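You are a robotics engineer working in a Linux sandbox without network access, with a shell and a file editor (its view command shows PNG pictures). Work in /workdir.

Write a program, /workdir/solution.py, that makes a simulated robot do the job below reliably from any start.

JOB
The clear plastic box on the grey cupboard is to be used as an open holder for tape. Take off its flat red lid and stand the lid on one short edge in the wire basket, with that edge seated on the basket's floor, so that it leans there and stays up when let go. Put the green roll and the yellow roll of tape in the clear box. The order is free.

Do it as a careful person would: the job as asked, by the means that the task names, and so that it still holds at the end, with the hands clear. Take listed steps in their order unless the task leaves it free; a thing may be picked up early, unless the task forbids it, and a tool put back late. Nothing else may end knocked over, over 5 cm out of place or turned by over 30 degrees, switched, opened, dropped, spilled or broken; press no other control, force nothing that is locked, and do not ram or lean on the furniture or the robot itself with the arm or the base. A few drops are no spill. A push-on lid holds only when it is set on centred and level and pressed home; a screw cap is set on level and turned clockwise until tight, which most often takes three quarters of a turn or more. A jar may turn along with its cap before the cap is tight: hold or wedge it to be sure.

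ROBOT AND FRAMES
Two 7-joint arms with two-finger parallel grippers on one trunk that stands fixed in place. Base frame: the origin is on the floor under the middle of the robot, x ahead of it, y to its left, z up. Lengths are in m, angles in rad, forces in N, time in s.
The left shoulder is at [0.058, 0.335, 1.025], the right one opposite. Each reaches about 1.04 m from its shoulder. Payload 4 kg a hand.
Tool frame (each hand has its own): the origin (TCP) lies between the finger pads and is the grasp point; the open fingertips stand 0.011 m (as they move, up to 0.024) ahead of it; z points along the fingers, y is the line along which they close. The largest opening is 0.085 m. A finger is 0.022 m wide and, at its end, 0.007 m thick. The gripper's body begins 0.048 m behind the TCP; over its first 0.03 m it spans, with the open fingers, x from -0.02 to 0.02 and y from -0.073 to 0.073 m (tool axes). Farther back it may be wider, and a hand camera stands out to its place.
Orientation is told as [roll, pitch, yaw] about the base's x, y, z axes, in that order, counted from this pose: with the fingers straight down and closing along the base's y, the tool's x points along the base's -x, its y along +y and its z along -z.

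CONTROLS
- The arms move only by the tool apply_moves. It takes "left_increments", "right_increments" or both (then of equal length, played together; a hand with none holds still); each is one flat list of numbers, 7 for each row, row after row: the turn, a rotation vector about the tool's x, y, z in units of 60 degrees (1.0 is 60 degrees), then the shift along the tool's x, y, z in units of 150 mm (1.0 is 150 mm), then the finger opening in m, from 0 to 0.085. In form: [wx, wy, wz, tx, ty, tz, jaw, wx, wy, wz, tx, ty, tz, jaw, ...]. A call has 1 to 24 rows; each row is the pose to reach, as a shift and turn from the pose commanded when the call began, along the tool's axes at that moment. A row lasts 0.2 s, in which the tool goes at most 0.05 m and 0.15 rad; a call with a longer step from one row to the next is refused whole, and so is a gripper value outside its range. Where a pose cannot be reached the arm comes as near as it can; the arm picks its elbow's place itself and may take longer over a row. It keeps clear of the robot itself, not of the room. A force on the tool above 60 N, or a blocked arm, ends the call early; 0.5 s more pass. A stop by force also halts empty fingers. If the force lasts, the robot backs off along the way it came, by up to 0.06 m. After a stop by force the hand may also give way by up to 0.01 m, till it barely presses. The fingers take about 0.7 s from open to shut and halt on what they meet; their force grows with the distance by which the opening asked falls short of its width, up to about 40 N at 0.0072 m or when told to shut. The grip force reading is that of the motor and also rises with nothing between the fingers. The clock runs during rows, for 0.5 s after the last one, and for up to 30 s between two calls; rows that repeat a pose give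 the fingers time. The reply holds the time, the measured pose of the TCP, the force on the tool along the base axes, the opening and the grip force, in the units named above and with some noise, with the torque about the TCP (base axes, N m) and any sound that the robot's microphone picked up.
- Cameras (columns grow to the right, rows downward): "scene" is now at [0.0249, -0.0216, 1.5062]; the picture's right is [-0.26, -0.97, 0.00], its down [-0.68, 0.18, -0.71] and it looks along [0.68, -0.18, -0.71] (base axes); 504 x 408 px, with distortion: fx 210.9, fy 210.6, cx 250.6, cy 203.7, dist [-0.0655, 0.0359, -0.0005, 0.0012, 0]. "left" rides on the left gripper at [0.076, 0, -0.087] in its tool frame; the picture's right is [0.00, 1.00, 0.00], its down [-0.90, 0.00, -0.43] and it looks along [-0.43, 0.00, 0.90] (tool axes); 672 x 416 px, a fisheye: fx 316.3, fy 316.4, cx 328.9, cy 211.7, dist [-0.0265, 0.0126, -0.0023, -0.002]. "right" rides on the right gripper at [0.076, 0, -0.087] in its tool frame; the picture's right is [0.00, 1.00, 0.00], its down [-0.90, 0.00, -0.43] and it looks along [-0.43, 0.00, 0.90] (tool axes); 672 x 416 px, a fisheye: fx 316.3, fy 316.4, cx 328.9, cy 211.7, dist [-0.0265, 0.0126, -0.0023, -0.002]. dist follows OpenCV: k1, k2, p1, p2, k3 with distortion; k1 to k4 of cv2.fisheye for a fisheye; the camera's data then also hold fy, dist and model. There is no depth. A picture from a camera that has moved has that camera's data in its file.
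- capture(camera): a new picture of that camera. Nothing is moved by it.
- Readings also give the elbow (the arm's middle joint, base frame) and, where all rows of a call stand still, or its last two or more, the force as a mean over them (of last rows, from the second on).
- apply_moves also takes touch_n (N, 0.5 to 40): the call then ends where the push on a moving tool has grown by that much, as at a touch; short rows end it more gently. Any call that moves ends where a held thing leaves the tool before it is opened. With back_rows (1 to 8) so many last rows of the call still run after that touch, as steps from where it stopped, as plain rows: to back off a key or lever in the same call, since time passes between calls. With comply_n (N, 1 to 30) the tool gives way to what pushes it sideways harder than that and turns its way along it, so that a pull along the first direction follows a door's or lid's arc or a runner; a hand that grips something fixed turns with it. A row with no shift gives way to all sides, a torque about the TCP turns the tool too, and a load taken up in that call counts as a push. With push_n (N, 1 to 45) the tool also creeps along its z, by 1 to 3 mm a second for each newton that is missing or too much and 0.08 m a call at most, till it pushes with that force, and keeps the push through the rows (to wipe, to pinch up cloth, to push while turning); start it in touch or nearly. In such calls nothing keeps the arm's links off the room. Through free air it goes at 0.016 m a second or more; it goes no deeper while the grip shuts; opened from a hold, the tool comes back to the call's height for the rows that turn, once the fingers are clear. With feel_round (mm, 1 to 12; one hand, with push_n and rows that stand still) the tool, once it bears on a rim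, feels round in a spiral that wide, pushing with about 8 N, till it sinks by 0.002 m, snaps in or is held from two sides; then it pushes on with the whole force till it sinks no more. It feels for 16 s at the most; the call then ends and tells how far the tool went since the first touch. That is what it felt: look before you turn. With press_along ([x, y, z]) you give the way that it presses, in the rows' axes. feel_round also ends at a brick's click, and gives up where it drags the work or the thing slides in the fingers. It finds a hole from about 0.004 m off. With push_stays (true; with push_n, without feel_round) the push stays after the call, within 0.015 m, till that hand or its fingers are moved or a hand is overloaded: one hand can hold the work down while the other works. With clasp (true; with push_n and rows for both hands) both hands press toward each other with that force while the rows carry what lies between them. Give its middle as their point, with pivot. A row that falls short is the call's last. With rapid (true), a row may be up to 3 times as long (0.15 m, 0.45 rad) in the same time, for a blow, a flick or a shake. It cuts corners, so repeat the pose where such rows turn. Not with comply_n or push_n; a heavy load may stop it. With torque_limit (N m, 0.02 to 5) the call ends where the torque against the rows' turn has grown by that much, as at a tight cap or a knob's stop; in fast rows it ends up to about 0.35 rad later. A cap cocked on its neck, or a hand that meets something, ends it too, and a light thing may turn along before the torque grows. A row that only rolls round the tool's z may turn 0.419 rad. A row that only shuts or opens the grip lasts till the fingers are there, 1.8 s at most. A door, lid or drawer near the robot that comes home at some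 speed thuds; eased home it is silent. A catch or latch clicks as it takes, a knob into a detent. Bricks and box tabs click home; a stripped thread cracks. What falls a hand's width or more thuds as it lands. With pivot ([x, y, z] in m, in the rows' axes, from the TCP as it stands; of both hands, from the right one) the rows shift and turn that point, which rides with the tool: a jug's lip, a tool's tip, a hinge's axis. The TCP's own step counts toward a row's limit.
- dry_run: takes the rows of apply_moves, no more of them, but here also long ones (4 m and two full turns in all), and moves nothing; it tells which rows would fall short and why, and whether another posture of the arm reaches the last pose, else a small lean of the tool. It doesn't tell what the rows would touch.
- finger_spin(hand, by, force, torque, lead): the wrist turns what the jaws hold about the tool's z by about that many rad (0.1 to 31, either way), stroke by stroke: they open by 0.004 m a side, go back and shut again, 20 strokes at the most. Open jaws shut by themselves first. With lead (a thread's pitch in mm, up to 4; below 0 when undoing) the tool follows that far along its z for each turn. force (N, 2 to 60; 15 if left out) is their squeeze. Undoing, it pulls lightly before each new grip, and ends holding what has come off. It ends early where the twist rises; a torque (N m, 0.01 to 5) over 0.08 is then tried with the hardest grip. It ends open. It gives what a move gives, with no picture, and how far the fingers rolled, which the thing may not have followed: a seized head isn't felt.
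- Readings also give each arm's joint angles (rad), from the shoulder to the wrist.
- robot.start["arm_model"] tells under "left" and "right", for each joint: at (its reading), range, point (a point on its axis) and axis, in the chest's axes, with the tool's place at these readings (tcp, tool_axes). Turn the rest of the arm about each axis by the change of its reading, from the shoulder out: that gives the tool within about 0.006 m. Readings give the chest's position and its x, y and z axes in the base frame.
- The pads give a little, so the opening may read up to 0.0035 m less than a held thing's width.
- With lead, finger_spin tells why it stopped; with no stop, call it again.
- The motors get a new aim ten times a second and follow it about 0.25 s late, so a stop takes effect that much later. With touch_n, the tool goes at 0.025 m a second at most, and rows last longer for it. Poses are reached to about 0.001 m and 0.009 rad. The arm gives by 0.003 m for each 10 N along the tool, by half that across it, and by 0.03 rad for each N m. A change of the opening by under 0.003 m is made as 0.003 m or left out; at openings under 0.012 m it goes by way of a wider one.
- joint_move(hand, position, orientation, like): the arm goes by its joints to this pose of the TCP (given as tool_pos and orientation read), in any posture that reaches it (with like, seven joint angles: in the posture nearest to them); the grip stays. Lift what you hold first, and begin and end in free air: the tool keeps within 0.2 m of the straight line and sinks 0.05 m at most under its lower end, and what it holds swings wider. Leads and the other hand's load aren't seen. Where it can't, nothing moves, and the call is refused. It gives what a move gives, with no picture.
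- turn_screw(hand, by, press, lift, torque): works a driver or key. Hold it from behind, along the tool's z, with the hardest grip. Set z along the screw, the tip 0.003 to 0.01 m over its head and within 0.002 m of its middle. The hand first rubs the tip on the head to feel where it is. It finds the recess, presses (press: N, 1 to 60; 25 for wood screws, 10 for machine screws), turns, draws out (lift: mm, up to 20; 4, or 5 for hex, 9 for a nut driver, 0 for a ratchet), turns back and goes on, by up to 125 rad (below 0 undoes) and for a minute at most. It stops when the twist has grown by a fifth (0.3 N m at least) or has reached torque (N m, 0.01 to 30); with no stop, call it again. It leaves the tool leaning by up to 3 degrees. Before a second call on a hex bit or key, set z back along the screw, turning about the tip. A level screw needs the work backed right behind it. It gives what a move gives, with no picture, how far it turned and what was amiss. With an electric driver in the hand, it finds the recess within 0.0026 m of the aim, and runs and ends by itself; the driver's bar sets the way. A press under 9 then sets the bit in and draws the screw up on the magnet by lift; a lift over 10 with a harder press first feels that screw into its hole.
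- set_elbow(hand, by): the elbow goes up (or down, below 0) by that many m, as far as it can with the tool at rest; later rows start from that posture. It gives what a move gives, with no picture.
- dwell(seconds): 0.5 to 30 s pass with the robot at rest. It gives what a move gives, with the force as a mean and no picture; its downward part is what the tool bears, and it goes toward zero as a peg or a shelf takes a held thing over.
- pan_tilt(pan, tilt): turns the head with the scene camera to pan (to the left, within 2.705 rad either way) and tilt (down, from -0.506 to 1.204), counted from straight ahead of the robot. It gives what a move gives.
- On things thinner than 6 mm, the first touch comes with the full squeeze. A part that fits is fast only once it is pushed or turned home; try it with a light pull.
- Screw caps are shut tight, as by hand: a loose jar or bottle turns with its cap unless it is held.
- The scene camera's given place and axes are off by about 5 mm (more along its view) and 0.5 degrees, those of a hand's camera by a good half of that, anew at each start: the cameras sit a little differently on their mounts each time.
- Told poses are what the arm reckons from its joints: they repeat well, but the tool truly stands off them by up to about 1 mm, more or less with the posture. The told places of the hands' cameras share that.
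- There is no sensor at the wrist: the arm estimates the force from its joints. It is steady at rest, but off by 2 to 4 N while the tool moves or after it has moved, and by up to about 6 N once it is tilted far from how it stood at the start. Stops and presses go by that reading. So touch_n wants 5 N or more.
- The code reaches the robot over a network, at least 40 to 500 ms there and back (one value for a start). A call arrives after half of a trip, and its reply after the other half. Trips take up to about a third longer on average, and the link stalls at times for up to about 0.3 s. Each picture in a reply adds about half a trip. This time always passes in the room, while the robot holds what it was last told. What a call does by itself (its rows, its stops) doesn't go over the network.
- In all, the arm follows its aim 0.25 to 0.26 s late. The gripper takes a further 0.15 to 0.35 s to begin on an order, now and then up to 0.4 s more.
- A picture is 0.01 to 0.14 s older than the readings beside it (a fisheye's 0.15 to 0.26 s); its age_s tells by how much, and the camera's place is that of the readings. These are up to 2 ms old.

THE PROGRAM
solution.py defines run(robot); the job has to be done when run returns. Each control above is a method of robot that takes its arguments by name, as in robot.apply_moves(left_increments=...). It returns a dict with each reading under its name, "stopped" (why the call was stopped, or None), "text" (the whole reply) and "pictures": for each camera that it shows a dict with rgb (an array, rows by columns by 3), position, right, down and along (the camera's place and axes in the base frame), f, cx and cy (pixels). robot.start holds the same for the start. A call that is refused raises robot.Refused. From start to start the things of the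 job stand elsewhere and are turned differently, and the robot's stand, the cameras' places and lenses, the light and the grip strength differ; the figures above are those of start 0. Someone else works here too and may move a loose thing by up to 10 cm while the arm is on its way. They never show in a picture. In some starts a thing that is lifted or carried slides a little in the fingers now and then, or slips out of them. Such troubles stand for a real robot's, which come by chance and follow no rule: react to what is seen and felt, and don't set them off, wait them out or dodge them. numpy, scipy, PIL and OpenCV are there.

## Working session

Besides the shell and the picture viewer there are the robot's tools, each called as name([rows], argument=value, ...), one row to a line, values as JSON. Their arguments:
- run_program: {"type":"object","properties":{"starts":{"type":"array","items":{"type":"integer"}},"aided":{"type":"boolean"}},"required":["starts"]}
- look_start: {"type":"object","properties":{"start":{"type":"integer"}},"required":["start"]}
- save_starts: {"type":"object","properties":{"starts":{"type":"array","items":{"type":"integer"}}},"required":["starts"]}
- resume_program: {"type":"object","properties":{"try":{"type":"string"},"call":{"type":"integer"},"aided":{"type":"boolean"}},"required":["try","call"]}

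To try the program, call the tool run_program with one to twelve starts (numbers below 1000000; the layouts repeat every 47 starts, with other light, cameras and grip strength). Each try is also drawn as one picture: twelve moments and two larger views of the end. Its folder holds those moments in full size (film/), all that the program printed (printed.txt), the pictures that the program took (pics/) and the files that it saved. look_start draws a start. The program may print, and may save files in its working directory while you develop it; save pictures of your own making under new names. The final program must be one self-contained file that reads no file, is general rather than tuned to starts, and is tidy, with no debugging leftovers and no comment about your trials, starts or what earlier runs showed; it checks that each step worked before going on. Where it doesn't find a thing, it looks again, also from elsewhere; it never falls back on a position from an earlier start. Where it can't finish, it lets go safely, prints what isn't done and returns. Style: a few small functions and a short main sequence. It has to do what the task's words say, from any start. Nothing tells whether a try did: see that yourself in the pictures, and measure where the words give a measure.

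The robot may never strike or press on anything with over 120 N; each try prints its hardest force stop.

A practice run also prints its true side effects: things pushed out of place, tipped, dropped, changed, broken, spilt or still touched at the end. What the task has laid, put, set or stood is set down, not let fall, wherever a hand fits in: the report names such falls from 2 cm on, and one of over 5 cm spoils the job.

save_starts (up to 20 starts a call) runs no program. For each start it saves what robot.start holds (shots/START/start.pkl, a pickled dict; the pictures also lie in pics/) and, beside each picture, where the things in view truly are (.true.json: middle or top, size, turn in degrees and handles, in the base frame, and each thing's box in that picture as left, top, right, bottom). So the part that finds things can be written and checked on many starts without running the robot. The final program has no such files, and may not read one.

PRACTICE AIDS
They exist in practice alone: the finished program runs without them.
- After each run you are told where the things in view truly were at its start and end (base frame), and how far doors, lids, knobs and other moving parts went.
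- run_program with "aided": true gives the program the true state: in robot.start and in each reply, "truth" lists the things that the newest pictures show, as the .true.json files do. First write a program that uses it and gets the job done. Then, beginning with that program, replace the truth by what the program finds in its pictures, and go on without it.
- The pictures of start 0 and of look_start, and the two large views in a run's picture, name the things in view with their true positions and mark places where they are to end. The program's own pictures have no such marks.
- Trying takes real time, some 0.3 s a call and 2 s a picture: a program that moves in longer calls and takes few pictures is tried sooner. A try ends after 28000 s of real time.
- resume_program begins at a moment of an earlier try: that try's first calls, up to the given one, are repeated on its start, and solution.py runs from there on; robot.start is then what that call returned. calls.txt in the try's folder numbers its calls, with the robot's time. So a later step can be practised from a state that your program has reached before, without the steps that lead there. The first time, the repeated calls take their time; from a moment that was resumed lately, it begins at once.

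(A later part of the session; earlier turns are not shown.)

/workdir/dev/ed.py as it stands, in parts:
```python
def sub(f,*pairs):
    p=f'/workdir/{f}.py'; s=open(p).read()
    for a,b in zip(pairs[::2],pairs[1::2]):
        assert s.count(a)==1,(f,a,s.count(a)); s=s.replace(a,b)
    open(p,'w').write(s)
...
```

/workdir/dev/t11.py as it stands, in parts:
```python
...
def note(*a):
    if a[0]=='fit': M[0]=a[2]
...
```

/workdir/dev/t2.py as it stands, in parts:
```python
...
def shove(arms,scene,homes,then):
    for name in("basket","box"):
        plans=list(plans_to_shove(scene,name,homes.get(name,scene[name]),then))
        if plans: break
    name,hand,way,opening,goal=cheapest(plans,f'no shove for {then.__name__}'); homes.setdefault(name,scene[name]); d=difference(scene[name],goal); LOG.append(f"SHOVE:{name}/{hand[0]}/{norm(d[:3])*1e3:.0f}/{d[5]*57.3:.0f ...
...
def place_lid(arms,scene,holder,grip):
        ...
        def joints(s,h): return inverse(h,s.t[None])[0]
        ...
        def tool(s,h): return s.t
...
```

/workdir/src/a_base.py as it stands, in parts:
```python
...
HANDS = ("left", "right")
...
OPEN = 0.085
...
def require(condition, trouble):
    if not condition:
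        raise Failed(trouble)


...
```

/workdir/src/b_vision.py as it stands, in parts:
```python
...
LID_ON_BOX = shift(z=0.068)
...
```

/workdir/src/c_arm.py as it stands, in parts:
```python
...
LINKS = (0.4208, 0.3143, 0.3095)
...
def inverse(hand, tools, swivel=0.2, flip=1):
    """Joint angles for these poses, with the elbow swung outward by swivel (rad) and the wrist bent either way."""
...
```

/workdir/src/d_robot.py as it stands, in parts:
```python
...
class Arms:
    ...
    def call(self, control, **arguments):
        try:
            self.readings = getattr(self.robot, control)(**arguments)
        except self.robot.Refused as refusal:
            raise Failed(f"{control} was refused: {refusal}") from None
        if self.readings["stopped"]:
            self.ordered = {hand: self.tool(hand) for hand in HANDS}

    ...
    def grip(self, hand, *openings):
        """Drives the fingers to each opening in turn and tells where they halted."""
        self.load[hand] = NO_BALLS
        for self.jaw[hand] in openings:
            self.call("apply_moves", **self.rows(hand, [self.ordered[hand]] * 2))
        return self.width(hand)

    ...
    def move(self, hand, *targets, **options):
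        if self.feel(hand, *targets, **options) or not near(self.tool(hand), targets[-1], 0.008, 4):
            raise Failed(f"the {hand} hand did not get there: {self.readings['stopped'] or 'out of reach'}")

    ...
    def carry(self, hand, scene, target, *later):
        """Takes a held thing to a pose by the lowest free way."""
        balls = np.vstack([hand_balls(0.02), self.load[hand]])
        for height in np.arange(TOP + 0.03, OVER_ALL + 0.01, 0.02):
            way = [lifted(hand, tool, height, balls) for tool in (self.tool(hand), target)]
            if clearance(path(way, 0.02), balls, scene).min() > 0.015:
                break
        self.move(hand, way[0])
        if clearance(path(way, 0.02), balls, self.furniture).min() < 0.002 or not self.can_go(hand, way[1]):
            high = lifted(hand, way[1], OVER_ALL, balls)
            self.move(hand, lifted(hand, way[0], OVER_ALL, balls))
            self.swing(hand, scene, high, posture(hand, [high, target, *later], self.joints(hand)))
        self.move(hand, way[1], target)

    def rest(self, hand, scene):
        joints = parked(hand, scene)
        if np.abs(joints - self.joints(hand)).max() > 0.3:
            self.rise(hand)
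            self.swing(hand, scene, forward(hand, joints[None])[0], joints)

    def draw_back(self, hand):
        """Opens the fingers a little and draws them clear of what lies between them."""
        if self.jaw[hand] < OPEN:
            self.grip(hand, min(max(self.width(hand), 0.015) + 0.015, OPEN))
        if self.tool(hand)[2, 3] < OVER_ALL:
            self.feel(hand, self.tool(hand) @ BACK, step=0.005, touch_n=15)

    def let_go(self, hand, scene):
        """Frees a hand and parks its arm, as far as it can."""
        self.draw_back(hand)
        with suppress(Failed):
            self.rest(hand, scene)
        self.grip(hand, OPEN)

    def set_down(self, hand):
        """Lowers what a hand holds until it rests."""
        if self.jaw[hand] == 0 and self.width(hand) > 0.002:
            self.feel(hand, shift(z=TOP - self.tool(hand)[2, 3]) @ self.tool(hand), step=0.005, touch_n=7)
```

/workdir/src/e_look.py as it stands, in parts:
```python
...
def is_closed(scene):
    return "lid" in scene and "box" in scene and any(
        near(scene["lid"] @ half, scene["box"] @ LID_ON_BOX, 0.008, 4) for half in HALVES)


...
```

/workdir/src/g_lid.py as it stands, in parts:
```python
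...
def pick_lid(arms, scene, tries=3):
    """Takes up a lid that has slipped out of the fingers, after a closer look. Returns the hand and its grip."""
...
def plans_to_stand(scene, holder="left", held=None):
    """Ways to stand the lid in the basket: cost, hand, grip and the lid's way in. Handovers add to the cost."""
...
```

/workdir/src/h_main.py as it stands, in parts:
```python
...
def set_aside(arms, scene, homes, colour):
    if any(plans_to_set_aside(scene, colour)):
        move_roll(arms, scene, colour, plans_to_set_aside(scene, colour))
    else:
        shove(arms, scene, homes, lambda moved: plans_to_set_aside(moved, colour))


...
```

```bash
cd /workdir && cat src/g_lid.py
```

```text
# ---------------------------------------------------------------- the lid

LID_BALLS = np.array([[x, y, -0.012, 0.018] for x in (-0.072, -0.036, 0, 0.036, 0.072) for y in (-0.032, 0, 0.032)])
BASKET_BALLS = np.array([[0.028, 0, 0.015, 0.045], [-0.028, 0, 0.015, 0.045],
                         [0, 0.018, 0.048, 0.018], [0, -0.018, 0.048, 0.018]])
# The hand comes down behind the box's end and slides in under the lid, which is wider than the fingers open.
HOLD = np.array([shift(x, 0, z) @ aim(0, 20) for x, z in ((-0.105, 0.1), (-0.105, 0.04), (-0.052, 0.022))])
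NEARER = shift(-0.03)
PINCHING = hand_balls(0.045)
OVERHANG, PINCH_DEPTH = 0.0102, 0.004  # from the lid's edge to the box's wall, and to the fingertips that peel it
LID_GRIPS = [shift(0.05, side * 0.021, -0.0085) @ aim(-side * (90 + angle), 0, roll) @ shift(z=-tip(0.017))
             for side in (1, -1) for angle in (0, 15, 30, 45) for roll in (90, -90)]
MEETINGS = np.array([shift(x, y, z) @ turn("zy", yaw, roll) for x, y, z, yaw, roll in product(
    (-0.28, -0.2, -0.12, -0.04), (0.04, 0.1, 0.16, 0.3), (0.15, 0.22), range(0, 360, 15), range(0, 360, 45))])

# The handle halves the basket, so the lid's foot goes into one half and turns to its diagonal on the way down.
# Each stage: the middle of the foot in the basket's frame (mm), then yaw, lean and tilt in the lid's own plane.
# The stages: over the basket, over its rim, inside it, seated, and pressed on.
WAY_IN = np.array([[*stage, 7.5, -10.8] for stage in ((40.2, -12.2, 75, -113), (40.2, -12.2, 40, -113),
                                                      (39.9, -10, 29, -116), (37.5, -13.2, 20, -121), (37.5, -13.2, 16, -121))])
MIRRORED = WAY_IN * [1, -1, 1, -1, 1, -1] + [0, 0, 0, 180, 0, 0]
UPRIGHT = pose((0, 0, 0.085), np.array([[0, 1, 0], [0, 0, 1], [1, 0, 0]]))
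WAYS_IN = [np.array([half @ shift(*row[:3] / 1000) @ turn("zxy", *row[3:]) @ UPRIGHT for row in rows])
           for half in HALVES for rows in (WAY_IN, MIRRORED)]


def blocks_hold(scene, colour, margin=0.006):
    holds = scene["box"] @ np.vstack([HOLD, NEARER @ HOLD])
    return clearance(holds, hand_balls(OPEN), {colour: scene[colour]}).min() < margin


def pinch(along):
    """The tool's pose on the lid's long edge, with the lower fingertip just under the skirt."""
    return shift(along, 0.049 - PINCH_DEPTH, -0.0085) @ aim(-90, 0, -90) @ shift(z=-tip(0.017))


def plans_to_open(scene):
    """Ways to peel the lid off: cost, how the held box is tipped on its far edge to give the left hand room, the grip."""
    holds = scene["box"] @ HOLD
    if reaches("right", holds).all() and clearance(holds, hand_balls(OPEN), scene, "lid", "box", *ROLLS).min() > 0.004:
        for angle, along in product(range(12, 37, 3), (-0.025, 0)):
            tipped, grip = shift(0, -0.038) @ turn("x", angle) @ shift(0, 0.038), pinch(along)
            tools = scene["box"] @ tipped @ LID_ON_BOX @ np.array([grip @ shift(z=-0.03), grip])
            if reaches("left", tools).all() and clearance(tools, hand_balls(0.03), scene, "lid", "box").min() > 0.006:
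                return [(0.02 * angle + strain("right", holds).max() + strain("left", tools).max(), tipped, grip)]
    return []


def place_for_box(scene, home):
    """Where the opened box is set down: a little nearer if it is so far off that a hand hardly gets into it."""
    nearer = scene["box"] @ NEARER
    far = min(norm(scene["box"][:2, 3] - SHOULDER[hand][:2]) for hand in HANDS) > 0.8
    free = clearance(nearer @ HOLD, hand_balls(OPEN), scene, "lid", "box").min() > 0.004
    return nearer if far and free and near(nearer, home, 0.04) else scene["box"]


def check_held(arms, hand):
    require(0.002 < arms.width(hand) < 0.028, "the lid is not between the fingers")


def gauge(arms, hand, grip, pictures, spread=IN_HAND):
    """The pose of the held lid as the pictures show it."""
    check_held(arms, hand)
    lid = follow(pictures, "red", LID, arms.tool(hand) @ inv(grip), spread)
    require(lid is not None, "the lid is not seen in the hand")
    note("gauge", (difference(arms.tool(hand) @ inv(grip), lid) * [1e3, 1e3, 1e3, 57.3, 57.3, 57.3]).round(1))  #D
    arms.hold(hand, LID_BALLS, lid)
    return lid


def touch_box(arms, lid, grip):
    """Touches the held box's wall with the lower fingertip. Returns the lid's felt pose in the right hand's frame."""
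    in_hand = inv(arms.tool("right")) @ lid
    arms.move("left", lid @ grip, step=0.004)
    require(arms.feel("left", lid @ grip @ shift(z=0.025), step=0.001, touch_n=6), "the box is not felt")
    ahead = difference(arms.tool("right") @ in_hand @ grip, arms.tool("left"))[2]
    note("EV", "touch%.1f" % (1e3 * ahead))  #D
    arms.move("left", lid @ grip, step=0.004)
    return in_hand @ shift(y=np.clip(OVERHANG - PINCH_DEPTH - ahead, -0.003, 0.003))


def peel_off(arms, in_hand, grip):
    """The left hand pinches the lid's edge and pulls it up until it bears no load.

    A fingertip that reaches too deep catches under the box's flange; then it tries again less deep.
    """
    depth, pull, popped, unloaded = 0, 0.028, False, arms.force("left")
    for _ in range(5):
        lid = arms.tool("right") @ in_hand
        low, out, high = (lid @ shift(0, y - depth, z) @ grip for y, z in ((0, 0), (0.002, 0.012), (0.002, pull)))
        arms.move("left", low, step=0.004)
        arms.grip("left", 0)
        check_held(arms, "left")
        arms.feel("left", out, high, step=0.003)
        popped |= "pop" in arms.readings.get("heard", "")
        note("PEEL", depth, pull, popped, (arms.force("left") - unloaded) @ lid[:3, 2], arms.width("left"))  #D
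        if arms.width("left") < 0.012:
            depth += 0.0012
        elif (unloaded - arms.force("left")) @ lid[:3, 2] < 6:
            return arms.move("left", shift(z=0.025) @ high, step=0.005)
        else:
            arms.feel("left", low, step=0.003)
            depth, pull = (depth - 0.0012, pull) if popped else (depth - 0.0007, pull + 0.008)
        arms.grip("left", 0.03)
    raise Failed("the lid does not come off")


@contextmanager
def box_tipped(arms, box, tipped, place):
    """The right hand holds the box tipped meanwhile and then sets it down at that place, or back if that failed."""
    arms.move("right", *box @ HOLD[1:], step=0.005, touch_n=15)
    try:
        require(0.07 < arms.grip("right", 0) < 0.083, "the fingers missed the box")
        arms.move("right", box @ tipped @ HOLD[2], step=0.004)
        yield
    except Failed:
        place = box
        arms.draw_back("left")
        raise
    finally:
        arms.feel("right", shift(z=0.003) @ place @ HOLD[2], step=0.004)
        arms.feel("right", place @ HOLD[2], step=0.002, touch_n=8)
        arms.grip("right", OPEN)
        arms.move("right", *place @ HOLD[1::-1], step=0.012)


def take_off_lid(arms, scene, place):
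    """The right hand holds the box while the left one peels the lid off. Returns that hand and its grip."""
    tipped, grip = cheapest(plans_to_open(scene), "the box is out of reach")
    arms.travel("right", scene, *scene["box"] @ HOLD)
    lid = follow(arms.both_pictures(), "red", LID, scene["box"] @ LID_ON_BOX, IN_HAND)
    require(lid is not None and near(box_under(lid), scene["box"], 0.008, 4), "the box is no longer there")
    box = box_under(lid)
    lid, place = box @ tipped @ LID_ON_BOX, place @ inv(scene["box"]) @ box
    with box_tipped(arms, box, tipped, place):
        arms.travel("left", scene, lid @ grip @ shift(z=-0.03), lid @ grip, jaw=0.03)
        seen = follow(arms.both_pictures(), "red", LID, lid, IN_HAND)
        require(seen is not None and near(seen, lid, 0.008, 5), "the box slipped")
        note("open", tipped[2, 1], grip[0, 3], "off", difference(lid, seen) * [1e3, 1e3, 1e3, 57.3, 57.3, 57.3])  #D
        peel_off(arms, touch_box(arms, lid, grip), grip)
    scene["box"] = place
    del scene["lid"]
    return "left", inv(gauge(arms, "left", grip, arms.both_pictures(), LOOSE)) @ arms.tool("left")


def loose_lid_grips():
    """Grips on a loose lid, across its edge or on its skirt: a cost and the tool's poses on the way there."""
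    places = ((0.01, 0.049, 0), (0.04, 0.049, 0), (0.068, 0.046, 25), (0.078, 0.038, 50), (0.078, 0.038, 85))
    pinches = ((0, 0.006, 0.025), (0, 0.006, 0.012), (15, 0.005, 0.015), (30, 0.006, 0.01), (0, 0.006, 0.006),
               (20, 0.003, 0.006), (32, 0.003, 0.006), (42, 0.003, 0.005))
    for half, end, (x, y, yaw), roll in product(HALVES, (1, -1), places, (90, -90)):
        edge = half @ shift(end * x, y, -0.0085) @ turn("z", -end * yaw)
        cost = 10 * x + yaw / 100
        for side, (pitch, under, depth) in product((pose(), turn("y", 180)), pinches):
            tool = shift(z=-0.0085 - under) @ aim(-90, pitch) @ shift(0.015, 0, -tip(0.03)) @ turn("z", roll)
            way = [shift(y=0.012) @ tool @ BACK, shift(y=0.012) @ tool, shift(y=-depth) @ tool]
            yield cost + pitch / 50 - 40 * depth, edge @ side @ np.array(way)
        for tilt in range(-66, 67, 22):
            tool = edge @ shift(0, -0.001, 0.0025 - abs(tilt) / 6000) @ turn("yz", tilt, roll + 90) @ shift(z=-tip(0))
            yield cost + abs(tilt) / 50, np.array([tool @ BACK, tool])


def plans_to_pick(scene, *ignored):
    """Ways to take up the lid where it lies: cost, hand and the tool's poses in the lid's frame."""
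    for hand, (cost, way) in product(HANDS, loose_lid_grips()):
        tools, balls = np.array([*scene["lid"] @ way, HOVER @ scene["lid"] @ way[-1]]), hand_balls(0.03)
        room = clearance(tools, balls, scene, "lid", *ignored).min()
        if room > 0.001 and clearance(tools, balls, {"room": scene["room"]}).min() > 0.005 and reaches(hand, tools).all():
            yield cost + strain(hand, tools).max() - 100 * min(room, 0.012), hand, way


def on_table(lid):
    """The lid's pose, made level if it lies about flat on the cupboard."""
    rests = [flat(lid[:3, 3], heading(lid[:, 0])) @ rest for rest in (shift(z=0.0265), FLIP)]
    return next((rest for rest in rests if near(lid, rest, 0.007, 4)), lid)


def pick_lid(arms, scene, tries=3):
    """Takes up a lid that has slipped out of the fingers, after a closer look. Returns the hand and its grip."""
    before, (hand, way) = scene["lid"], cheapest(plans_to_pick(scene), "the fallen lid is out of reach")
    note("EV pick", hand, way[-1][:3, 3].round(3), way[-1][:3, 2].round(2))  #D
    arms.rest(OTHER[hand], scene)
    arms.travel(hand, scene, lifted(hand, HOVER @ before @ way[0], 0), *before @ way, jaw=0.03)
    look_at(arms, scene, OTHER[hand], before[:3, 3] + [0, 0, 0.03], 0.3)
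    lid = follow(arms.both_pictures(), "red", LID, before, ANYHOW)
    require(lid is not None and tries, "the fallen lid is no longer there")
    scene["lid"] = on_table(lid)
    if not near(scene["lid"], before, 0.008, 5):
        return pick_lid(arms, scene, tries - 1)
    tools = scene["lid"] @ way
    arms.feel(hand, *tools, step=0.005, touch_n=8)
    arms.grip(hand, 0)
    check_held(arms, hand)
    del scene["lid"]
    arms.move(hand, HOVER @ tools[-1], step=0.005)
    return hand, inv(gauge(arms, hand, way[-1], arms.both_pictures(), ANYHOW)) @ arms.tool(hand)


def plans_to_stand(scene, holder="left", held=None):
    """Ways to stand the lid in the basket: cost, hand, grip and the lid's way in. Handovers add to the cost."""
    grips = [(0.6 * (hand == holder), hand, grip) for hand, grip in product(HANDS, LID_GRIPS)]
    if held is not None and any(near(held, grip, 0.015, 15) for grip in LID_GRIPS):
        grips.append((-3, holder, held))
    for (cost, hand, grip), way in product(grips, WAYS_IN):
        tools = scene["basket"] @ way @ grip
        tools = np.array([*tools, tools[-1] @ BACK])
        if norm(to_wrist(hand, tools), axis=1).max() < REACH and reaches(hand, tools).all():
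            room = clearance(tools, hand_balls(0.06), scene, "lid").min()
            beside = clearance(scene["basket"] @ way[-1:], LID_BALLS, scene, "lid", "basket", "room")[0]
            cost += strain(hand, tools).max() - 40 * min(room, 0.03) - 40 * min(beside, 0.015) - 0.5 * tools[-1, 2, 0]
            if room > (0.004 if grip is held else 0.008):
                yield cost, hand, grip, way


def can_take(scene, hand, tools, margin):
    """For each pose on the held lid, whether that hand gets there."""
    able = reaches(hand, tools) & reaches(hand, tools @ BACK)
    for back in (np.eye(4), BACK):
        able[able] = clearance(tools[able] @ back, PINCHING, scene) > margin
    return able


def way_out(hand, lid, grip):
    """The poses by which a hand draws back from its grip on the lid and rises over it."""
    return [lid @ grip @ BACK, lifted(hand, lid @ grip @ BACK, lid[2, 3] + 0.085)]


def gets_away(hand, lid, grip, other_grip):
    """Whether a hand's way out is clear of the lid and of the arm that holds it."""
    swept = arm_balls(hand, inverse(hand, path(way_out(hand, lid, grip)[::-1], 0.025)))
    holder = arm_balls(OTHER[hand], inverse(OTHER[hand], lid @ other_grip[None]))
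    return apart(swept, holder) > 0.012 and apart(swept, placed(LID_BALLS, lid)) > 0.004


def meetings(scene, giver, now, grip, wanted):
    """For each wanted grip of the other hand, the cheapest handover: cost, lid's pose, giver's grip, taker's grip."""
    taker, lids = OTHER[giver], scene["room"] @ MEETINGS
    lids = lids[can_take(scene, giver, lids @ grip, 0.02)]
    lids = lids[clearance(lids, LID_BALLS, scene) > 0.02]
    ways = difference(now, lids @ grip)
    costs = 2 * norm(ways[:, :3], axis=1) + norm(ways[:, 3:], axis=1) + strain(giver, lids @ grip)
    costs += np.maximum(apply(inv(scene["room"]), lids[:, :3, 3]) - [0, 0.1, 0.15], 0) @ [0, 6, 5]
    for new, twist in product(wanted, HALVES):
        gap, tools = apart(placed(PINCHING, twist @ new), placed(PINCHING, grip)), lids @ twist @ new
        able = np.flatnonzero(gap > 0.012 and can_take(scene, taker, tools, 0.025))
        total = costs + strain(taker, tools) - 40 * min(gap, 0.02)
        for i in able[total[able].argsort()][:30]:
            if gets_away(taker, lids[i], twist @ new, grip) and gets_away(giver, lids[i], grip, twist @ new):
                yield total[i], lids[i] @ twist, twist @ grip, new
                break


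def plans_to_hand_over(scene, giver, now, grip, hand, wanted):
    """Next handovers on the way to that hand and grip; a hand changes its own grip by way of the other one."""
    if giver != hand:
        return meetings(scene, giver, now, grip, [wanted])
    return [(cost + 0.7 * back[0], lid, old, new) for cost, lid, old, new in meetings(scene, giver, now, grip, LID_GRIPS)
            for back in meetings(scene, OTHER[giver], lid @ new, new, [wanted])]


def hand_over(arms, scene, giver, plans, later):
    """Passes the lid to the other hand, which is to take it through the later poses. Returns its holder and grip."""
    taker, (lid, grip, new) = OTHER[giver], cheapest(plans, "the lid cannot change hands")
    note("handover", apply(inv(scene["room"]), lid[:3, 3]), lid[:3, 0], lid[:3, 2])  #D
    arms.carry(giver, scene, lid @ grip)
    arms.travel(taker, scene, *way_out(taker, lid, new)[::-1], *(stage @ new for stage in (lid, *later)))
    lid = gauge(arms, giver, grip, arms.both_pictures(), LOOSE)
    grip = inv(lid) @ arms.tool(giver)
    if apart(placed(PINCHING, new), placed(PINCHING, grip)) < 0.007 or not can_take(scene, taker, lid @ new[None], 0.008):
        note("EV replan")  #D
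        return giver, grip
    arms.grip(taker, 0.045)
    arms.move(taker, lid @ new @ BACK, lid @ new, step=0.012)
    arms.grip(taker, 0)
    check_held(arms, taker)
    arms.hold(taker, LID_BALLS, lid)
    arms.grip(giver, 0.045)
    back, high = way_out(giver, lid, grip)
    arms.feel(giver, back, step=0.005, touch_n=15)
    arms.grip(giver, OPEN)
    arms.feel(giver, high)
    return taker, new


def sight_basket(arms, scene, hand, grip, way):
    """Holds the lid over the basket while the other hand looks at both. Returns the true grip."""
    def liking(view):
        """The view should face the lid, be steep, and pass clear of lid and hand on its way to the basket."""
        balls, ray = placed(np.vstack([load, PINCHING]), arms.tool(hand)), apply(before, [0, 0, 0.03]) - view[:3, 3]
        clear = (norm(np.cross(balls[:, :3] - view[:3, 3], ray / norm(ray)), axis=1) - balls[:, 3]).min()
        return abs(view[:3, 2] @ lids[-1, :3, 2]) - view[2, 2] + 30 * min(clear, 0.04) - 2 * (ray @ across > 0)

    before, load, lids = scene["basket"], arms.load[hand], scene["basket"] @ way
    across = np.cross([0, 0, 1], lids[0, :3, 3] - SHOULDER[hand]) * SENSE[hand][0]
    arms.carry(hand, scene, lifted(hand, lids[0] @ grip, TOP + 0.105, load), *lids @ grip)
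    look_at(arms, {**scene, "lid": arms.tool(hand) @ inv(grip)}, OTHER[hand], lids[-1, :3, 3], 0.3, liking)
    pictures = [arms.picture(OTHER[hand]), arms.picture(hand)]
    lid, guess = gauge(arms, hand, grip, pictures), basket_guess(pictures[0], scene["room"])
    basket = best_fit([fit_basket(pictures[0], before[:3, 3], 0.35), fit_basket(pictures[0], guess)], 1.4)
    require(basket is not None, "the basket is not seen")
    scene["basket"] = basket @ turn("z", 180 * (basket[:, 0] @ before[:, 0] < 0))
    return inv(lid) @ arms.tool(hand)


def stand_lid(arms, scene, hand, grip, way):
    """Seats the lid in the basket and opens the fingers around it. If it does not stay up, it is lifted out again."""
    screen = placed(BASKET_BALLS, scene["basket"])
    arms.move(hand, scene["basket"] @ way[0] @ grip, step=0.005)
    grip = inv(gauge(arms, hand, grip, arms.both_pictures(screen))) @ arms.tool(hand)
    tools = scene["basket"] @ way @ grip
    if not arms.feel(hand, *tools[:3], step=0.003, touch_n=8):
        arms.feel(hand, *tools[3:], step=0.0008, touch_n=5)
    seated = gauge(arms, hand, grip, arms.both_pictures(screen))
    in_basket("felt", scene["basket"], arms.tool(hand) @ inv(grip))  #D
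    in_basket("seen", scene["basket"], seated)  #D
    if seated[2, 3] < TOP + way[3, 2, 3] + 0.0025 and near(seated, scene["basket"] @ way[3], 0.007, 4):
        arms.grip(hand, 0.021, 0.028, 0.038, 0.05, 0.06)
        lid = follow(arms.both_pictures(screen), "red", LID, seated, LOOSE)
        in_basket("open", scene["basket"], lid)  #D
        if lid is not None and near(lid, seated, 0.009, 6.5):
            scene["lid"] = lid
            with suppress(Failed):
                arms.rest(OTHER[hand], scene)
            arms.move(hand, arms.tool(hand) @ BACK, step=0.008)
            arms.grip(hand, OPEN)
            return True
        arms.grip(hand, 0.04, 0.025, 0)
        arms.hold(hand, LID_BALLS, seated)
    arms.feel(hand, shift(z=0.008) @ arms.tool(hand), tools[0], step=0.005)
    return False


def place_lid(arms, scene, holder, grip):
    """Takes the held lid to the basket, changing hands as needed."""
    for _ in range(10):
        hand, wanted, way = cheapest(plans_to_stand(scene, holder, grip), "the basket is out of reach")
        basket = scene["basket"]
        try:
            arms.rest(OTHER[holder], scene)
            if wanted is grip:
                grip = sight_basket(arms, scene, hand, grip, way)
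                usable = any(plan[2] is grip and plan[3] is way for plan in plans_to_stand(scene, hand, grip))
                if usable and near(scene["basket"], basket, 0.008, 5) and stand_lid(arms, scene, hand, grip, way):
                    return
            else:
                plans = plans_to_hand_over(scene, holder, arms.tool(holder), grip, hand, wanted)
                holder, grip = hand_over(arms, scene, holder, plans, basket @ way if hand != holder else [])
        except Failed as trouble:
            print("Trouble:", trouble)
            note("TROUBLE", trouble)  #D
            check_held(arms, holder)
            arms.let_go(OTHER[holder], scene)
    raise Failed("the lid does not stay up")


# ---------------------------------------------------------------- bringing things into reach

SHOVES = [turn("z", way) @ shift(far) @ turn("z", yaw - way) for far, way, yaw in product(
    (0, 0.018, 0.035), range(0, 360, 45), range(-21, 22, 7)) if far or not way]


def handle_grips():
    """Ways to pinch the bar of the basket's handle: the tool's poses on the way there."""
    for along, yaw, pitch in product((0.012, -0.012), range(0, 360, 10), (25, 32, 40, 50)):
        axes = aim(yaw, pitch)
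        roll = np.degrees(np.arctan(axes[1, 1] / (axes[1, 0] + 1e-9)))
        grip = shift(0, along, 0.0585) @ aim(yaw, pitch, roll) @ shift(z=0.012 - tip(0.003))
        yield np.array([grip @ BACK, grip])


def plans_to_shove(scene, name, home, then):
    """Small slides of a thing, near its home, after which there are plans: cost, name, hand, way, opening, goal."""
    ways, opening, size = ([HOLD], OPEN, 1) if name == "box" else (handle_grips(), 0.022, 0.72)
    others = {key: scene[key] for key in scene if key != name and (name, key) != ("box", "lid")}
    body = placed(LID_BALLS * [size, size, 0, 1], shift(z=0.02))

    def free(hand, tools):
        return reaches(hand, tools).all() and clearance(tools, hand_balls(opening), others).min() > 0.004

    takes = [(hand, way) for hand, way in product(HANDS, ways) if free(hand, scene[name] @ way)]
    for goal in (scene[name] @ shove for shove in SHOVES if takes):
        if near(goal, home, 0.038, 23) and clearance(goal[None], body, others)[0] > 0:
            costs = [plan[0] for plan in then({**others, name: goal, "lid": goal @ LID_ON_BOX} if name == "box" else {**scene, name: goal})]
            effort = norm(difference(home, goal) * [10, 10, 0, 0, 0, 1])
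            for hand, way in takes if costs else []:
                if free(hand, goal @ way):
                    yield min(costs) + effort + strain(hand, scene[name] @ way).max(), name, hand, way, opening, goal


def shove(arms, scene, homes, then):
    """Slides and turns the basket, or else the box, a little so that a step that had no plans gets some."""
    for name in ("basket", "box"):
        plans = list(plans_to_shove(scene, name, homes.get(name, scene[name]), then))
        if plans:
            break
    name, hand, way, opening, goal = cheapest(plans, "the next thing to take is out of reach")
    note("shove", name, hand, difference(scene[name], goal) * [1e3, 1e3, 1e3, 57.3, 57.3, 57.3])  #D
    homes.setdefault(name, scene[name])
    tools = scene[name] @ way
    arms.rest(OTHER[hand], scene)
    arms.travel(hand, scene, *tools, *goal @ way[::-1], jaw=opening)
    arms.move(hand, *tools[1:], step=0.005, touch_n=10)
    require(opening - 0.021 < arms.grip(hand, 0) < opening - 0.002, f"the fingers missed the {name}")
    arms.move(hand, shift(z=0.002) @ tools[-1], shift(z=0.002) @ goal @ way[-1], goal @ way[-1], step=0.005, touch_n=15)
    scene[name] = goal
    arms.grip(hand, opening)
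    arms.move(hand, *goal @ way[-2::-1], step=0.012)
    arms.rest(hand, scene)
    arms.grip(hand, OPEN)
```

```bash
cd /workdir && cat src/h_main.py; cat dev/build.sh dev/wrap.py dev/sum.py dev/tr.sh dev/ed.py; cat dev/t2.py; cat dev/env.py; cat dev/x6.py
```

```text
# ---------------------------------------------------------------- the job

def undone(scene):
    """The parts of the job that the scene does not show as done."""
    rolls = [f"the {colour} roll is not in the box" for colour in ROLLS if not is_stored(scene, colour)]
    return rolls if is_standing(scene) else ["the lid is not standing in the basket", *rolls]


def set_aside(arms, scene, homes, colour):
    if any(plans_to_set_aside(scene, colour)):
        move_roll(arms, scene, colour, plans_to_set_aside(scene, colour))
    else:
        shove(arms, scene, homes, lambda moved: plans_to_set_aside(moved, colour))


def open_box(arms, scene, homes):
    """Takes the lid to the basket, or does one thing that has to come before that."""
    for colour in ROLLS:
        if blocks_hold(scene, colour):
            return set_aside(arms, scene, homes, colour)
    for plans in (plans_to_open, plans_to_stand):
        if not any(plans(scene)):
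            return shove(arms, scene, homes, plans)
    box = place_for_box(scene, homes.get("box", scene["box"]))
    way = cheapest(plans_to_stand(scene), "the basket is out of reach")[-1]
    for colour in ROLLS:
        if not any(plans_to_store({**scene, "box": box, "lid": scene["basket"] @ way[-1]}, colour)):
            return set_aside(arms, scene, homes, colour)
    return place_lid(arms, scene, *take_off_lid(arms, scene, box))


def recover_lid(arms, scene, homes):
    """Takes a fallen lid to the basket, or first moves a roll that keeps the hands from it."""
    scene["lid"] = on_table(scene["lid"])
    for colour in ROLLS:
        if not any(plans_to_pick(scene)) and any(plans_to_pick(scene, colour)):
            return set_aside(arms, scene, homes, colour)
    return place_lid(arms, scene, *pick_lid(arms, scene))


def next_step(arms, scene, homes):
    if is_standing(scene):
        colour = next(colour for colour in ROLLS if not is_stored(scene, colour))
        move_roll(arms, scene, colour, list(plans_to_store(scene, colour)) or plans_to_set_aside(scene, colour))
    elif is_closed(scene):
        open_box(arms, scene, homes)
    else:
        recover_lid(arms, scene, homes)


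def run(robot):
    arms, scene, homes, troubles = Arms(robot), {}, {}, []
    for _ in range(20):
        try:
            scene = scene or {"room": find_room(arms)}
            survey(arms, scene)
            if not undone(scene):
                break
            next_step(arms, scene, homes)
        except Failed as trouble:
            print("Trouble:", trouble)
            note("TROUBLE", trouble)  #D
            troubles.append(str(trouble))
            for hand in HANDS:
                arms.set_down(hand)
                arms.let_go(hand, scene)
            if troubles.count(str(trouble)) > 2:
                break
    print("Not done: " + "; ".join(undone(scene)) if undone(scene) else "The job is done.")
#!/bin/bash
cd /workdir
if [ "$1" = final ]; then cat src/*.py | grep -v '#D$' > solution.py; else cat src/*.py dev/wrap.py "$@" > solution.py; fi
python -m py_compile solution.py && wc -l solution.py

# ======== dev wrapper
import traceback, pickle, time
np.set_printoptions(suppress=True,linewidth=250,precision=4)
_LOG=open('trace.txt','w'); _PICS=[]; TEST={}
def note(*a): print('#',*[round(float(x),3) if isinstance(x,float) else x for x in a],file=_LOG,flush=True)
def in_basket(tag,basket,lid):
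    if lid is None: return note(tag,None)
    L=inv(basket)@lid@inv(UPRIGHT); x=np.r_[L[:3,3]*1e3,Rotation.from_matrix(L[:3,:3]).as_euler('ZXY',degrees=True)]
    if x[0]<0: x=x*[-1,-1,1,1,1,1]+[0,0,0,180,0,0]
    x[3]=(x[3]+180)%360-180
    if x[3]>-90: x=x*[1,-1,1,-1,1,-1]+[0,0,0,-180,0,0]
    note('INBASKET',tag,x.round(1))
def note_scene(scene,missing):
    r=inv(scene['room']); note('SCENE',' '.join(f"{k}{((r@v)[:3,3]*1e3).round().astype(int).tolist()}y{heading((r@v)[:,0]):.0f}z{v[2,2]:.2f}" for k,v in scene.items() if k!='room'),'missing',missing or '')
class _Proxy:
    def __init__(s,r): s.r=r; s.start=r.start; s.Refused=r.Refused; s.n=0; s.last={}
    def __getattr__(s,name):
        def f(**k):
            s.n+=1; st=traceback.extract_stack(); where='>'.join(x.name for x in st[:-1] if x.filename==st[-1].filename and x.name not in('run','call','<listcomp>','<genexpr>'))
            try: r=getattr(s.r,name)(**k)
            except s.r.Refused as e: print(s.n,name,where,'REFUSED',e,file=_LOG,flush=True); raise
            h=k.get('hand') or k.get('camera') or ('left' if 'left_increments' in k else 'right' if 'right_increments' in k else None)
            o=f"{s.n} t{r.get('t')} {where} {h}"
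            if name=='dry_run': o+=' '+r['text']
            elif name=='capture': _PICS.append((s.n,h,r['pictures'][h],r.get('truth'))); o+=f' PIC{len(_PICS)}'
            elif h: o+=f" p{r[h+'_tool_pos']} F{r[h+'_wrist_force']} w{r[h+'_grip_width']} g{r[h+'_gripper_force']} q{np.round(r[h+'_joint angles'],1).tolist()}".replace(', ',',')
            if 'like' in k and np.abs(np.array(k['like'])-r[h+'_joint angles']).max()>0.5: o+=f" UNLIKE{np.round(k['like'],1).tolist()}"
            if r.get('stopped'): o+=' STOP '+str(r['stopped'])[:160]
            x={a:b for a,b in r.items() if a not in s.start and a not in('truth','taken') and 'mean force' not in a and 'joints allow' not in a and name!='dry_run'}
            if x: o+=' X'+str(x)[:200]
            if name!='dwell' or x: print(o,file=_LOG,flush=True)
            for t in r.get('truth') or []:
                if t['name'] in('lid','store box','wire basket','insulating tape'):
                    v=f"{t['centre']} y{t['yaw']} t{t['tilt']} {t['foot_top_z']}"; L=s.last.setdefault(t['name'],[])
                    w=np.r_[np.array(t['centre'])*1e3,t['yaw']*('tape' not in t['name']),t['tilt']]
                    if all(np.abs(w-o).max()>1.5 for o in L[-3 if 'tape' in t['name'] else -1:]) or (name=='capture' and t['name'] in TEST.get('always',())): print('     =',t['name'],v,file=_LOG,flush=True); L.append(w)
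            if r.get('truth'): TEST['truth']={t['name']:t for t in r['truth']}
            return {a:b for a,b in r.items() if a!='truth'}
        return f
_run=run
def run(robot):
    try: _setup(robot); _run(_Proxy(robot))
    except Exception as e:
        traceback.print_exc(file=_LOG); _LOG.flush(); print('EXC',repr(e)[:200])
    finally: pickle.dump(_PICS,open('pics.pkl','wb')); note('cpu',time.process_time())
def _setup(robot): pickle.dump(dict(robot.start),open('start.pkl','wb'))
def resumed(robot,**jaw):
    a=Arms.__new__(Arms); a.robot=robot; a.readings=robot.start; a.jaw={h:jaw.get(h,OPEN) for h in HANDS}; a.mount={}; a.call('dwell',seconds=1.5); a.ordered={h:a.tool(h) for h in HANDS}; return a
def brief(arms):
    t=TEST['truth']; return ' | '.join(f"{t[k]['centre']} t{t[k]['tilt']} {t[k]['foot_top_z']}" for k in('lid','store box'))+f" FL{arms.readings['left_wrist_force']} FR{arms.readings['right_wrist_force']} w{arms.width('left')}"
import sys,re,glob
import numpy as np
for d in sorted(sum((glob.glob(f'/workdir/runs/{a}*') for a in sys.argv[1:]),[]),key=lambda d:(d.split('_start')[0],int(d.split('start')[1]))):
    out=[]
    for l in open(d+'/trace.txt'):
        l=l.strip().replace('np.float64','').replace('array','')
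        if l.startswith('# PEEL'): p=l.split(); out.append(f'PEEL({p[2]},{p[4][0]},{float(p[5]):.0f}N,{p[6]})')
        elif l.startswith('# TROUBLE'): out.append('!!'+l[10:90])
        elif l.startswith('# gauge'): g=np.array(l[9:-1].split(),float); out.append(f'g{np.linalg.norm(g[:3]):.0f}/{np.linalg.norm(g[3:]):.0f}')
        elif l.startswith('# INBASKET') and 'felt' not in l: out.append(l.split()[2][0]+(str(np.round(np.array(l[l.index('[')+1:-1].split(),float)).astype(int).tolist()).replace(' ','') if '[' in l else 'None'))
        elif l.startswith('# shove'): out.append(' '.join(l.split()[1:4]))
        elif l.startswith('# EV'): out.append(l[5:])
        elif l.startswith('# roll plan'): out.append(l.split()[3][0]+'/'+l.split()[4][0])
        elif 'missing {' in l: out.append(l[l.index('missing'):])
        elif 'REFUSED' in l: out.append('REFUSED@'+l.split()[0])
        elif ' STOP ' in l and not ('as much as was asked' in l and re.search('stand_lid|let_go|touch_box|box_tipped>feel|set_down|take_off_lid>feel|move_roll>feel',l)): out.append(f"STOP@{l.split()[0]}:{'>'.join(l.split()[2].split('>')[-4:-1])}:{l[l.index('):')+3:][:28]}")
        elif l.startswith('Traceback'): out.append('TRACEBACK')
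        if "'heard'" in l and "'pop'" not in l: out.append('heard@'+l.split()[0]+l[l.index("'heard'")+7:][:14])
    print(d.split('/')[-1],' '.join(out))
#!/bin/bash
sed 's/next_step>//; s/open_box>//; s/>move>feel/>mv/; s/np.float64//g; s/array//g; s/take_off_lid>/tol>/; s/place_lid>/pl>/; s/; the commanded pose is now the measured one//; s/stopped in row/row/' /workdir/runs/$1/trace.txt | { if [ -z "$Q" ]; then sed 's/ q\[[^]]*\]//'; else cat; fi; } | cut -c1-${2:-190}
def sub(f,*pairs):
    p=f'/workdir/{f}.py'; s=open(p).read()
    for a,b in zip(pairs[::2],pairs[1::2]):
        assert s.count(a)==1,(f,a,s.count(a)); s=s.replace(a,b)
    open(p,'w').write(s)
def block(f,start,end,new):
    p=f'/workdir/{f}.py'; s=open(p).read(); a=s.index(start); b=s.index(end,a+1) if end else len(s); open(p,'w').write(s[:a]+new+s[b:])
exec(open('/workdir/dev/env.py').read())
LOG=[]
def move_roll(arms,scene,colour,plans):
    plans=list(plans); hand,grip,opening,width,pick,place=cheapest(plans,f'{colour} out of reach'); g=place@inv(grip); scene[colour]=flat(g[:3,3])
    LOG.append(f"{'store' if is_stored(scene,colour) else 'ASIDE'}:{colour[0]}/{hand[0]}{'W' if width>.03 else ''}/{min(p[0] for p in plans):.1f}/t{np.degrees(np.arccos(min(g[2,2],1))):.0f}")
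def shove(arms,scene,homes,then):
    for name in("basket","box"):
        plans=list(plans_to_shove(scene,name,homes.get(name,scene[name]),then))
        if plans: break
    name,hand,way,opening,goal=cheapest(plans,f'no shove for {then.__name__}'); homes.setdefault(name,scene[name]); d=difference(scene[name],goal); LOG.append(f"SHOVE:{name}/{hand[0]}/{norm(d[:3])*1e3:.0f}/{d[5]*57.3:.0f}"); scene[name]=goal; scene['lid']=scene['box']@LID_ON_BOX
def take_off_lid(arms,scene,place):
    lift,grip=cheapest(plans_to_open(scene),'open'); LOG.append(f'tip{np.degrees(np.arcsin(lift[2,1])):.0f}/{grip[0,3]*1e3:.0f}'+'N'*(place is not scene['box'])); del scene['lid']; scene['box']=place; return 'left',grip
def place_lid(arms,scene,holder,grip):
    now=shift(z=.05)@scene['box']@LID_ON_BOX@grip
    for _ in range(5):
        hand,wanted,way=cheapest(plans_to_stand(scene,holder,grip),'stand')
        if hand==holder and wanted is grip: break
        lid,old,grip=cheapest(plans_to_hand_over(scene,holder,now,grip,hand,wanted),'handover'); holder=OTHER[holder]; now=lid@grip; LOG.append('ho'+str((apply(inv(scene['room']),lid[:3,3])*100).round().astype(int).tolist()).replace(' ',''))
    class A:
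        def joints(s,h): return inverse(h,s.t[None])[0]
        def carry(s,h,sc,t,*a): s.t=t
        load={hand:placed(LID_BALLS,inv(grip))}
        def balls(s,h): return arm_balls(h,s.joints(h)[None],s.load[h])
        def tool(s,h): return s.t
        def travel(s,*a): pass
        def picture(s,*a): raise StopIteration
    globals()['note']=lambda *a: LOG.append(f'V{a[1]}{a[2]:.2f}/{a[3]:.3f}') if a[0]=='VIEW' else None
    with suppress(StopIteration): sight_basket(A(),scene,hand,grip,way)
    scene['lid']=scene['basket']@way[3]; LOG.append('stand/'+hand[0])
def play(s,sc):
    LOG.clear(); homes={}; t=time.time()
    try:
        for _ in range(9):
            if not undone(sc): break
            next_step(None,sc,homes)
        else: LOG.append('LOOP')
    except Failed as e: LOG.append(f'FAILED {e}')
    return f"{s} {time.time()-t:.0f}s "+' '.join(LOG)
if __name__=='__main__':
    for s,sc in scenes():
        if len(sys.argv)<2 or str(s) in sys.argv: print(play(s,sc),flush=True)
import sys,time,glob,pickle; sys.path.insert(0,'/workdir/dev')
import traceback
def note(*a): pass
note_scene=note
exec(''.join(open(f).read() for f in sorted(glob.glob('/workdir/src/*.py'))))
np.set_printoptions(suppress=True,linewidth=200,precision=3)
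from layouts import layouts
def scenes():
    for s,l in layouts().items():
        b=flat(l['box']['centre'],l['box']['yaw']); sc=dict(room=b,box=b,lid=b@LID_ON_BOX,basket=flat(l['basket'][0]['centre'],l['basket'][0]['yaw']))
        for n,t in zip(('green','yellow'),l['rolls']): sc[n]=flat(t['centre'])
        yield s,sc
exec(open('/workdir/dev/draw.py').read())
def pics(run):
    s=int(run.split('start')[1]); out=[]
    st=pickle.load(open((glob.glob(f'/workdir/shots/{s}/start.pkl')+[f'/workdir/runs/{run}/start.pkl'])[0],'rb'))
    class R: start=st
    a=Arms(R)
    for n,h,d,t in pickle.load(open(f'/workdir/runs/{run}/pics.pkl','rb')):
        p=Picture(d); p.tool=p.pose@inv(CAMERA); p.screens=placed(hand_balls(OPEN),p.tool); p.pose=p.pose@a.mount.get(h,np.eye(4)); p.truth={x['name']:x for x in t or []}; p.all=t; p.hand=h; p.n=n; p.raw=d['rgb']; out.append(p)
    return [None]+out
_place=place_lid; DROPS=['here','table','flip']
def place_lid(arms,scene,holder,grip):
    note('EV','w%.4f'%arms.width(holder))
    if not DROPS: return _place(arms,scene,holder,grip)
    mode=DROPS.pop(0); arms.rest(OTHER[holder],scene)
    if mode!='here':
        t=arms.tool(holder); t=lifted(holder,t,TOP+0.14,placed(LID_BALLS,inv(grip))); arms.move(holder,t)
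        if mode=='flip':
            q=arms.joints(holder)[6]*SENSE[holder][6]; s=-1 if q>0 else 1
            arms.move(holder,t@turn('z',90*s),t@turn('z',179*s)); t=arms.tool(holder)
        L=t@inv(grip)
        spots=np.array([pose(apply(scene['room'],[x,y,0.03]),L[:3,:3]) for x in np.arange(-0.25,0.01,0.03) for y in (0.05,0.1,0.14)])
        c=np.minimum(clearance(spots,LID_BALLS,scene,'room'),0.05)-1*~reaches(holder,shift(z=0.06)@spots@grip)-1*(clearance(shift(z=0.06)@spots@grip,hand_balls(OPEN),scene)<0.01)
        arms.carry(holder,scene,shift(z=0.06)@spots[c.argmax()]@grip)
    arms.grip(holder,OPEN); raise Failed('drop '+mode)
```

```bash
cd /workdir && cp -r src dev/src_047b && python - <<'E'
exec(open('dev/ed.py').read())
sub('src/d_robot','''        self.move(hand, way[1], target)

''','''        self.move(hand, way[1], target)
        self.raise_elbow(hand)

    def raise_elbow(self, hand):
        """Brings the elbow up again if it has swung aside on a long straight way."""
        sunk = LINKS[0] * (np.cos(inverse(hand, self.tool(hand)[None])[0, 1]) - np.cos(self.joints(hand)[1]))
        if sunk > 0.03:
            self.call("set_elbow", hand=hand, by=float(sunk))
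            note("EV", "elbow%.0f" % (1e3 * sunk))  #D

''',
'''        self.draw_back(hand)
        with suppress(Failed):
            self.rest(hand, scene)
        self.grip(hand, OPEN)
''','''        self.draw_back(hand)
        with suppress(Failed):
            require("room" in scene, "there is no room to park in")
            self.rest(hand, scene)
        self.grip(hand, OPEN)
''')
sub('src/g_lid','''def plans_to_shove(scene, name, home, then):''','''def shoved(scene, name, goal):
    """The new poses of a thing that is slid to a goal and of the lid if it rides on it."""
    return {name: goal, "lid": goal @ LID_ON_BOX} if name == "box" and is_closed(scene) else {name: goal}


def plans_to_shove(scene, name, home, then):''',
'''    others = {key: scene[key] for key in scene if key != name and (name, key) != ("box", "lid")}
''','''    others = {key: scene[key] for key in scene if key not in shoved(scene, name, home)}
''',
'''then({**others, name: goal, "lid": goal @ LID_ON_BOX} if name == "box" else {**scene, name: goal})]''','''then({**scene, **shoved(scene, name, goal)})]''',
'''    scene[name] = goal
    arms.grip(hand, opening)''','''    scene.update(shoved(scene, name, goal))
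    arms.grip(hand, opening)''')
sub('src/h_main','''            return set_aside(arms, scene, homes, colour)
    return place_lid(arms, scene, *pick_lid(arms, scene))''','''            return set_aside(arms, scene, homes, colour)
    if not any(plans_to_stand(scene)):
        return shove(arms, scene, homes, plans_to_stand)
    return place_lid(arms, scene, *pick_lid(arms, scene))''',
'''or first moves a roll that keeps the hands from it.''','''or first moves what keeps the hands from that.''')
E
time python dev/t2.py
```

```text
0 1s tip12/-25N ho[-28,16,15] V[-30.  25.   0.]2.29/0.060 stand/r store:g/r/-2.4/t20 store:y/r/-0.8/t14
1 5s ASIDE:y/l/-3.3/t0 SHOVE:box/l/18/-21 tip12/-25 ho[-4,4,15] ho[-4,4,15] V[-20.    25.     0.05]1.96/0.050 stand/l store:g/l/-2.8/t0 store:y/l/-1.5/t29
2 2s tip12/-25 ho[-12,4,15] V[-40.  45.   0.]2.51/0.060 stand/r store:g/r/-2.6/t12 store:y/r/-1.3/t17
3 1s tip12/-25N ho[-12,4,15] V[-40.   25.    0.1]2.22/0.053 stand/r store:g/r/-2.5/t14 store:y/r/-1.4/t17
4 4s tip12/-25N ho[-4,10,15] ho[-4,10,15] V[30. 35.  0.]2.47/0.060 stand/l store:g/l/-2.2/t20 store:y/l/-0.8/t10
5 2s ASIDE:y/r/-3.3/t0 tip12/-25N ho[-28,10,15] V[-40.  35.   0.]2.64/0.060 stand/r store:g/r/-2.5/t14 store:y/r/-1.4/t17
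6 2s ASIDE:g/r/-3.2/t0 tip12/-25 ho[-12,4,15] V[-50.    35.     0.05]2.41/0.055 stand/r store:g/r/-2.3/t25 store:y/l/-1.4/t14
7 2s tip12/-25 ho[-28,16,15] V[-50.  35.   0.]2.59/0.060 stand/r store:g/r/-2.6/t12 store:y/r/-1.3/t17
8 3s tip12/-25N ho[-4,4,15] ho[-4,4,15] V[20. 35.  0.]2.64/0.060 stand/l store:g/l/-2.2/t20 store:y/l/0.7/t14
9 1s tip12/-25 ho[-4,4,15] V[-60.    35.     0.05]2.43/0.060 stand/r store:g/l/-2.0/t16 store:y/l/-1.4/t14
10 4s ASIDE:g/r/-3.2/t0 tip12/-25N ho[-4,10,15] ho[-4,10,15] V[30. 35.  0.]2.46/0.058 stand/l store:g/l/-2.2/t20 store:y/l/-0.8/t14
11 1s ASIDE:y/r/-3.2/t0 tip12/-25 ho[-12,4,15] V[-50.    25.     0.05]2.30/0.058 stand/r store:g/r/-1.9/t17 store:y/r/-1.1/t12
12 1s tip12/-25 ho[-28,16,15] V[-50.  25.   0.]2.52/0.060 stand/r store:g/l/-2.5/t6 store:y/l/-1.1/t12
13 2s ASIDE:g/r/-3.2/t0 tip12/-25 ho[-28,16,15] V[-50.  35.   0.]2.61/0.060 stand/r store:g/r/-2.6/t14 store:y/r/-1.4/t14
14 4s tip12/-25N ho[-4,10,15] ho[-4,10,15] V[30. 35.  0.]2.47/0.059 stand/l store:g/r/-2.6/t18 store:y/r/-1.3/t17
15 4s ASIDE:g/l/-3.3/t0 tip12/-25 ho[-4,10,15] ho[-4,4,15] V[ 0. 35.  0.]2.51/0.060 stand/l store:g/l/-2.5/t6 store:y/l/-1.0/t14
16 4s SHOVE:box/l/0/-21 ASIDE:g/l/-3.1/t0 tip12/-25 ho[-12,4,15] ho[-12,4,15] V[10.  25.   0.1]2.43/0.060 stand/l store:g/l/-2.8/t0 store:y/l/-1.4/t14
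17 2s ASIDE:y/l/-3.3/t0 tip12/-25 ho[-12,4,15] V[-40.   35.    0.2]2.23/0.060 stand/r store:g/r/-2.0/t16 store:y/r/-1.4/t14
18 1s tip12/-25N ho[-12,4,15] V[-50.   35.    0.1]2.33/0.060 stand/r store:g/r/-2.3/t25 store:y/r/-0.8/t14
19 4s ASIDE:g/r/-3.2/t0 tip12/-25N ho[-4,4,15] ho[-4,4,15] V[30. 35.  0.]2.57/0.060 stand/l store:g/r/-2.5/t20 store:y/r/-0.8/t14
20 1s tip21/-25 ho[-12,4,15] V[10. 35.  0.]2.51/0.060 stand/r store:g/r/-2.6/t18 store:y/r/-0.9/t14
21 1s tip12/-25 ho[-12,4,15] V[-40.  35.   0.]2.49/0.049 stand/r store:g/l/-1.5/t29 store:y/r/-0.9/t12
22 5s SHOVE:box/r/35/21 ASIDE:g/lW/-2.2/t0 tip12/-25 ho[-4,10,15] ho[-4,10,15] V[30. 35.  0.]2.48/0.060 stand/l store:g/r/-2.2/t14 store:y/l/-1.4/t14
23 1s tip12/-25 ho[-20,16,15] V[-40.  25.   0.]2.39/0.060 stand/r store:g/r/-2.6/t12 store:y/r/-1.4/t14
24 2s tip12/-25 ho[-20,16,15] V[-50.  35.   0.]2.54/0.060 stand/r store:g/r/-2.6/t12 store:y/l/-1.4/t14
25 2s ASIDE:y/r/-3.3/t0 tip12/-25 ho[-28,16,15] V[-50.  35.   0.]2.57/0.060 stand/r store:g/r/-2.5/t14 store:y/r/-1.1/t12
26 3s tip12/-25 ho[-4,10,15] ho[-4,10,15] V[20. 35.  0.]2.58/0.060 stand/l store:g/r/-2.6/t18 store:y/r/-1.0/t17
27 2s ASIDE:y/r/-3.2/t0 tip18/-25 ho[-12,4,15] V[-30.  45.   0.]2.50/0.060 stand/r store:g/l/-2.6/t14 store:y/l/-1.4/t14
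28 2s ASIDE:y/r/-3.2/t0 tip12/-25N ho[-12,4,15] V[-20.  35.   0.]2.51/0.060 stand/r store:g/r/-2.6/t12 store:y/r/-1.3/t17
29 1s ASIDE:y/r/-3.2/t0 tip12/-25 ho[-28,16,15] V[-40.  25.   0.]2.43/0.060 stand/r store:g/r/-2.6/t14 store:y/r/-1.4/t14
30 4s tip12/-25N ho[-4,10,15] ho[-4,10,15] V[30. 35.  0.]2.53/0.060 stand/l store:g/r/-2.6/t12 store:y/r/-1.3/t17
31 1s ASIDE:y/r/-3.2/t0 tip12/-25N ho[-12,4,15] V[-40.  25.   0.]2.45/0.060 stand/r store:g/r/-2.2/t29 store:y/r/-0.8/t14
32 1s tip12/-25N ho[-28,16,15] V[-30.  25.   0.]2.48/0.060 stand/r store:g/l/-1.8/t24 store:y/r/-0.8/t14
33 2s tip12/-25 ho[-12,4,15] V[-50.  45.   0.]2.51/0.060 stand/r store:g/l/-2.6/t14 store:y/l/-1.4/t14
real	1m17.179s
user	1m15.846s
sys	0m1.323s
```

```bash
cd /workdir && python - <<'E'
exec(open('dev/ed.py').read())
sub('src/d_robot','''            require("room" in scene, "there is no room to park in")
''','')
sub('src/h_main','''            for hand in HANDS:
                arms.set_down(hand)
                arms.let_go(hand, scene)
''','''            free_hands(arms, scene)
''','''def run(robot):''','''def free_hands(arms, scene):
    """Sets down whatever the hands hold and takes them clear."""
    for hand in HANDS if scene else ():
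        with suppress(Failed):
            arms.set_down(hand)
            arms.let_go(hand, scene)


def run(robot):''')
E
dev/build.sh
```

```text
1492 solution.py
```

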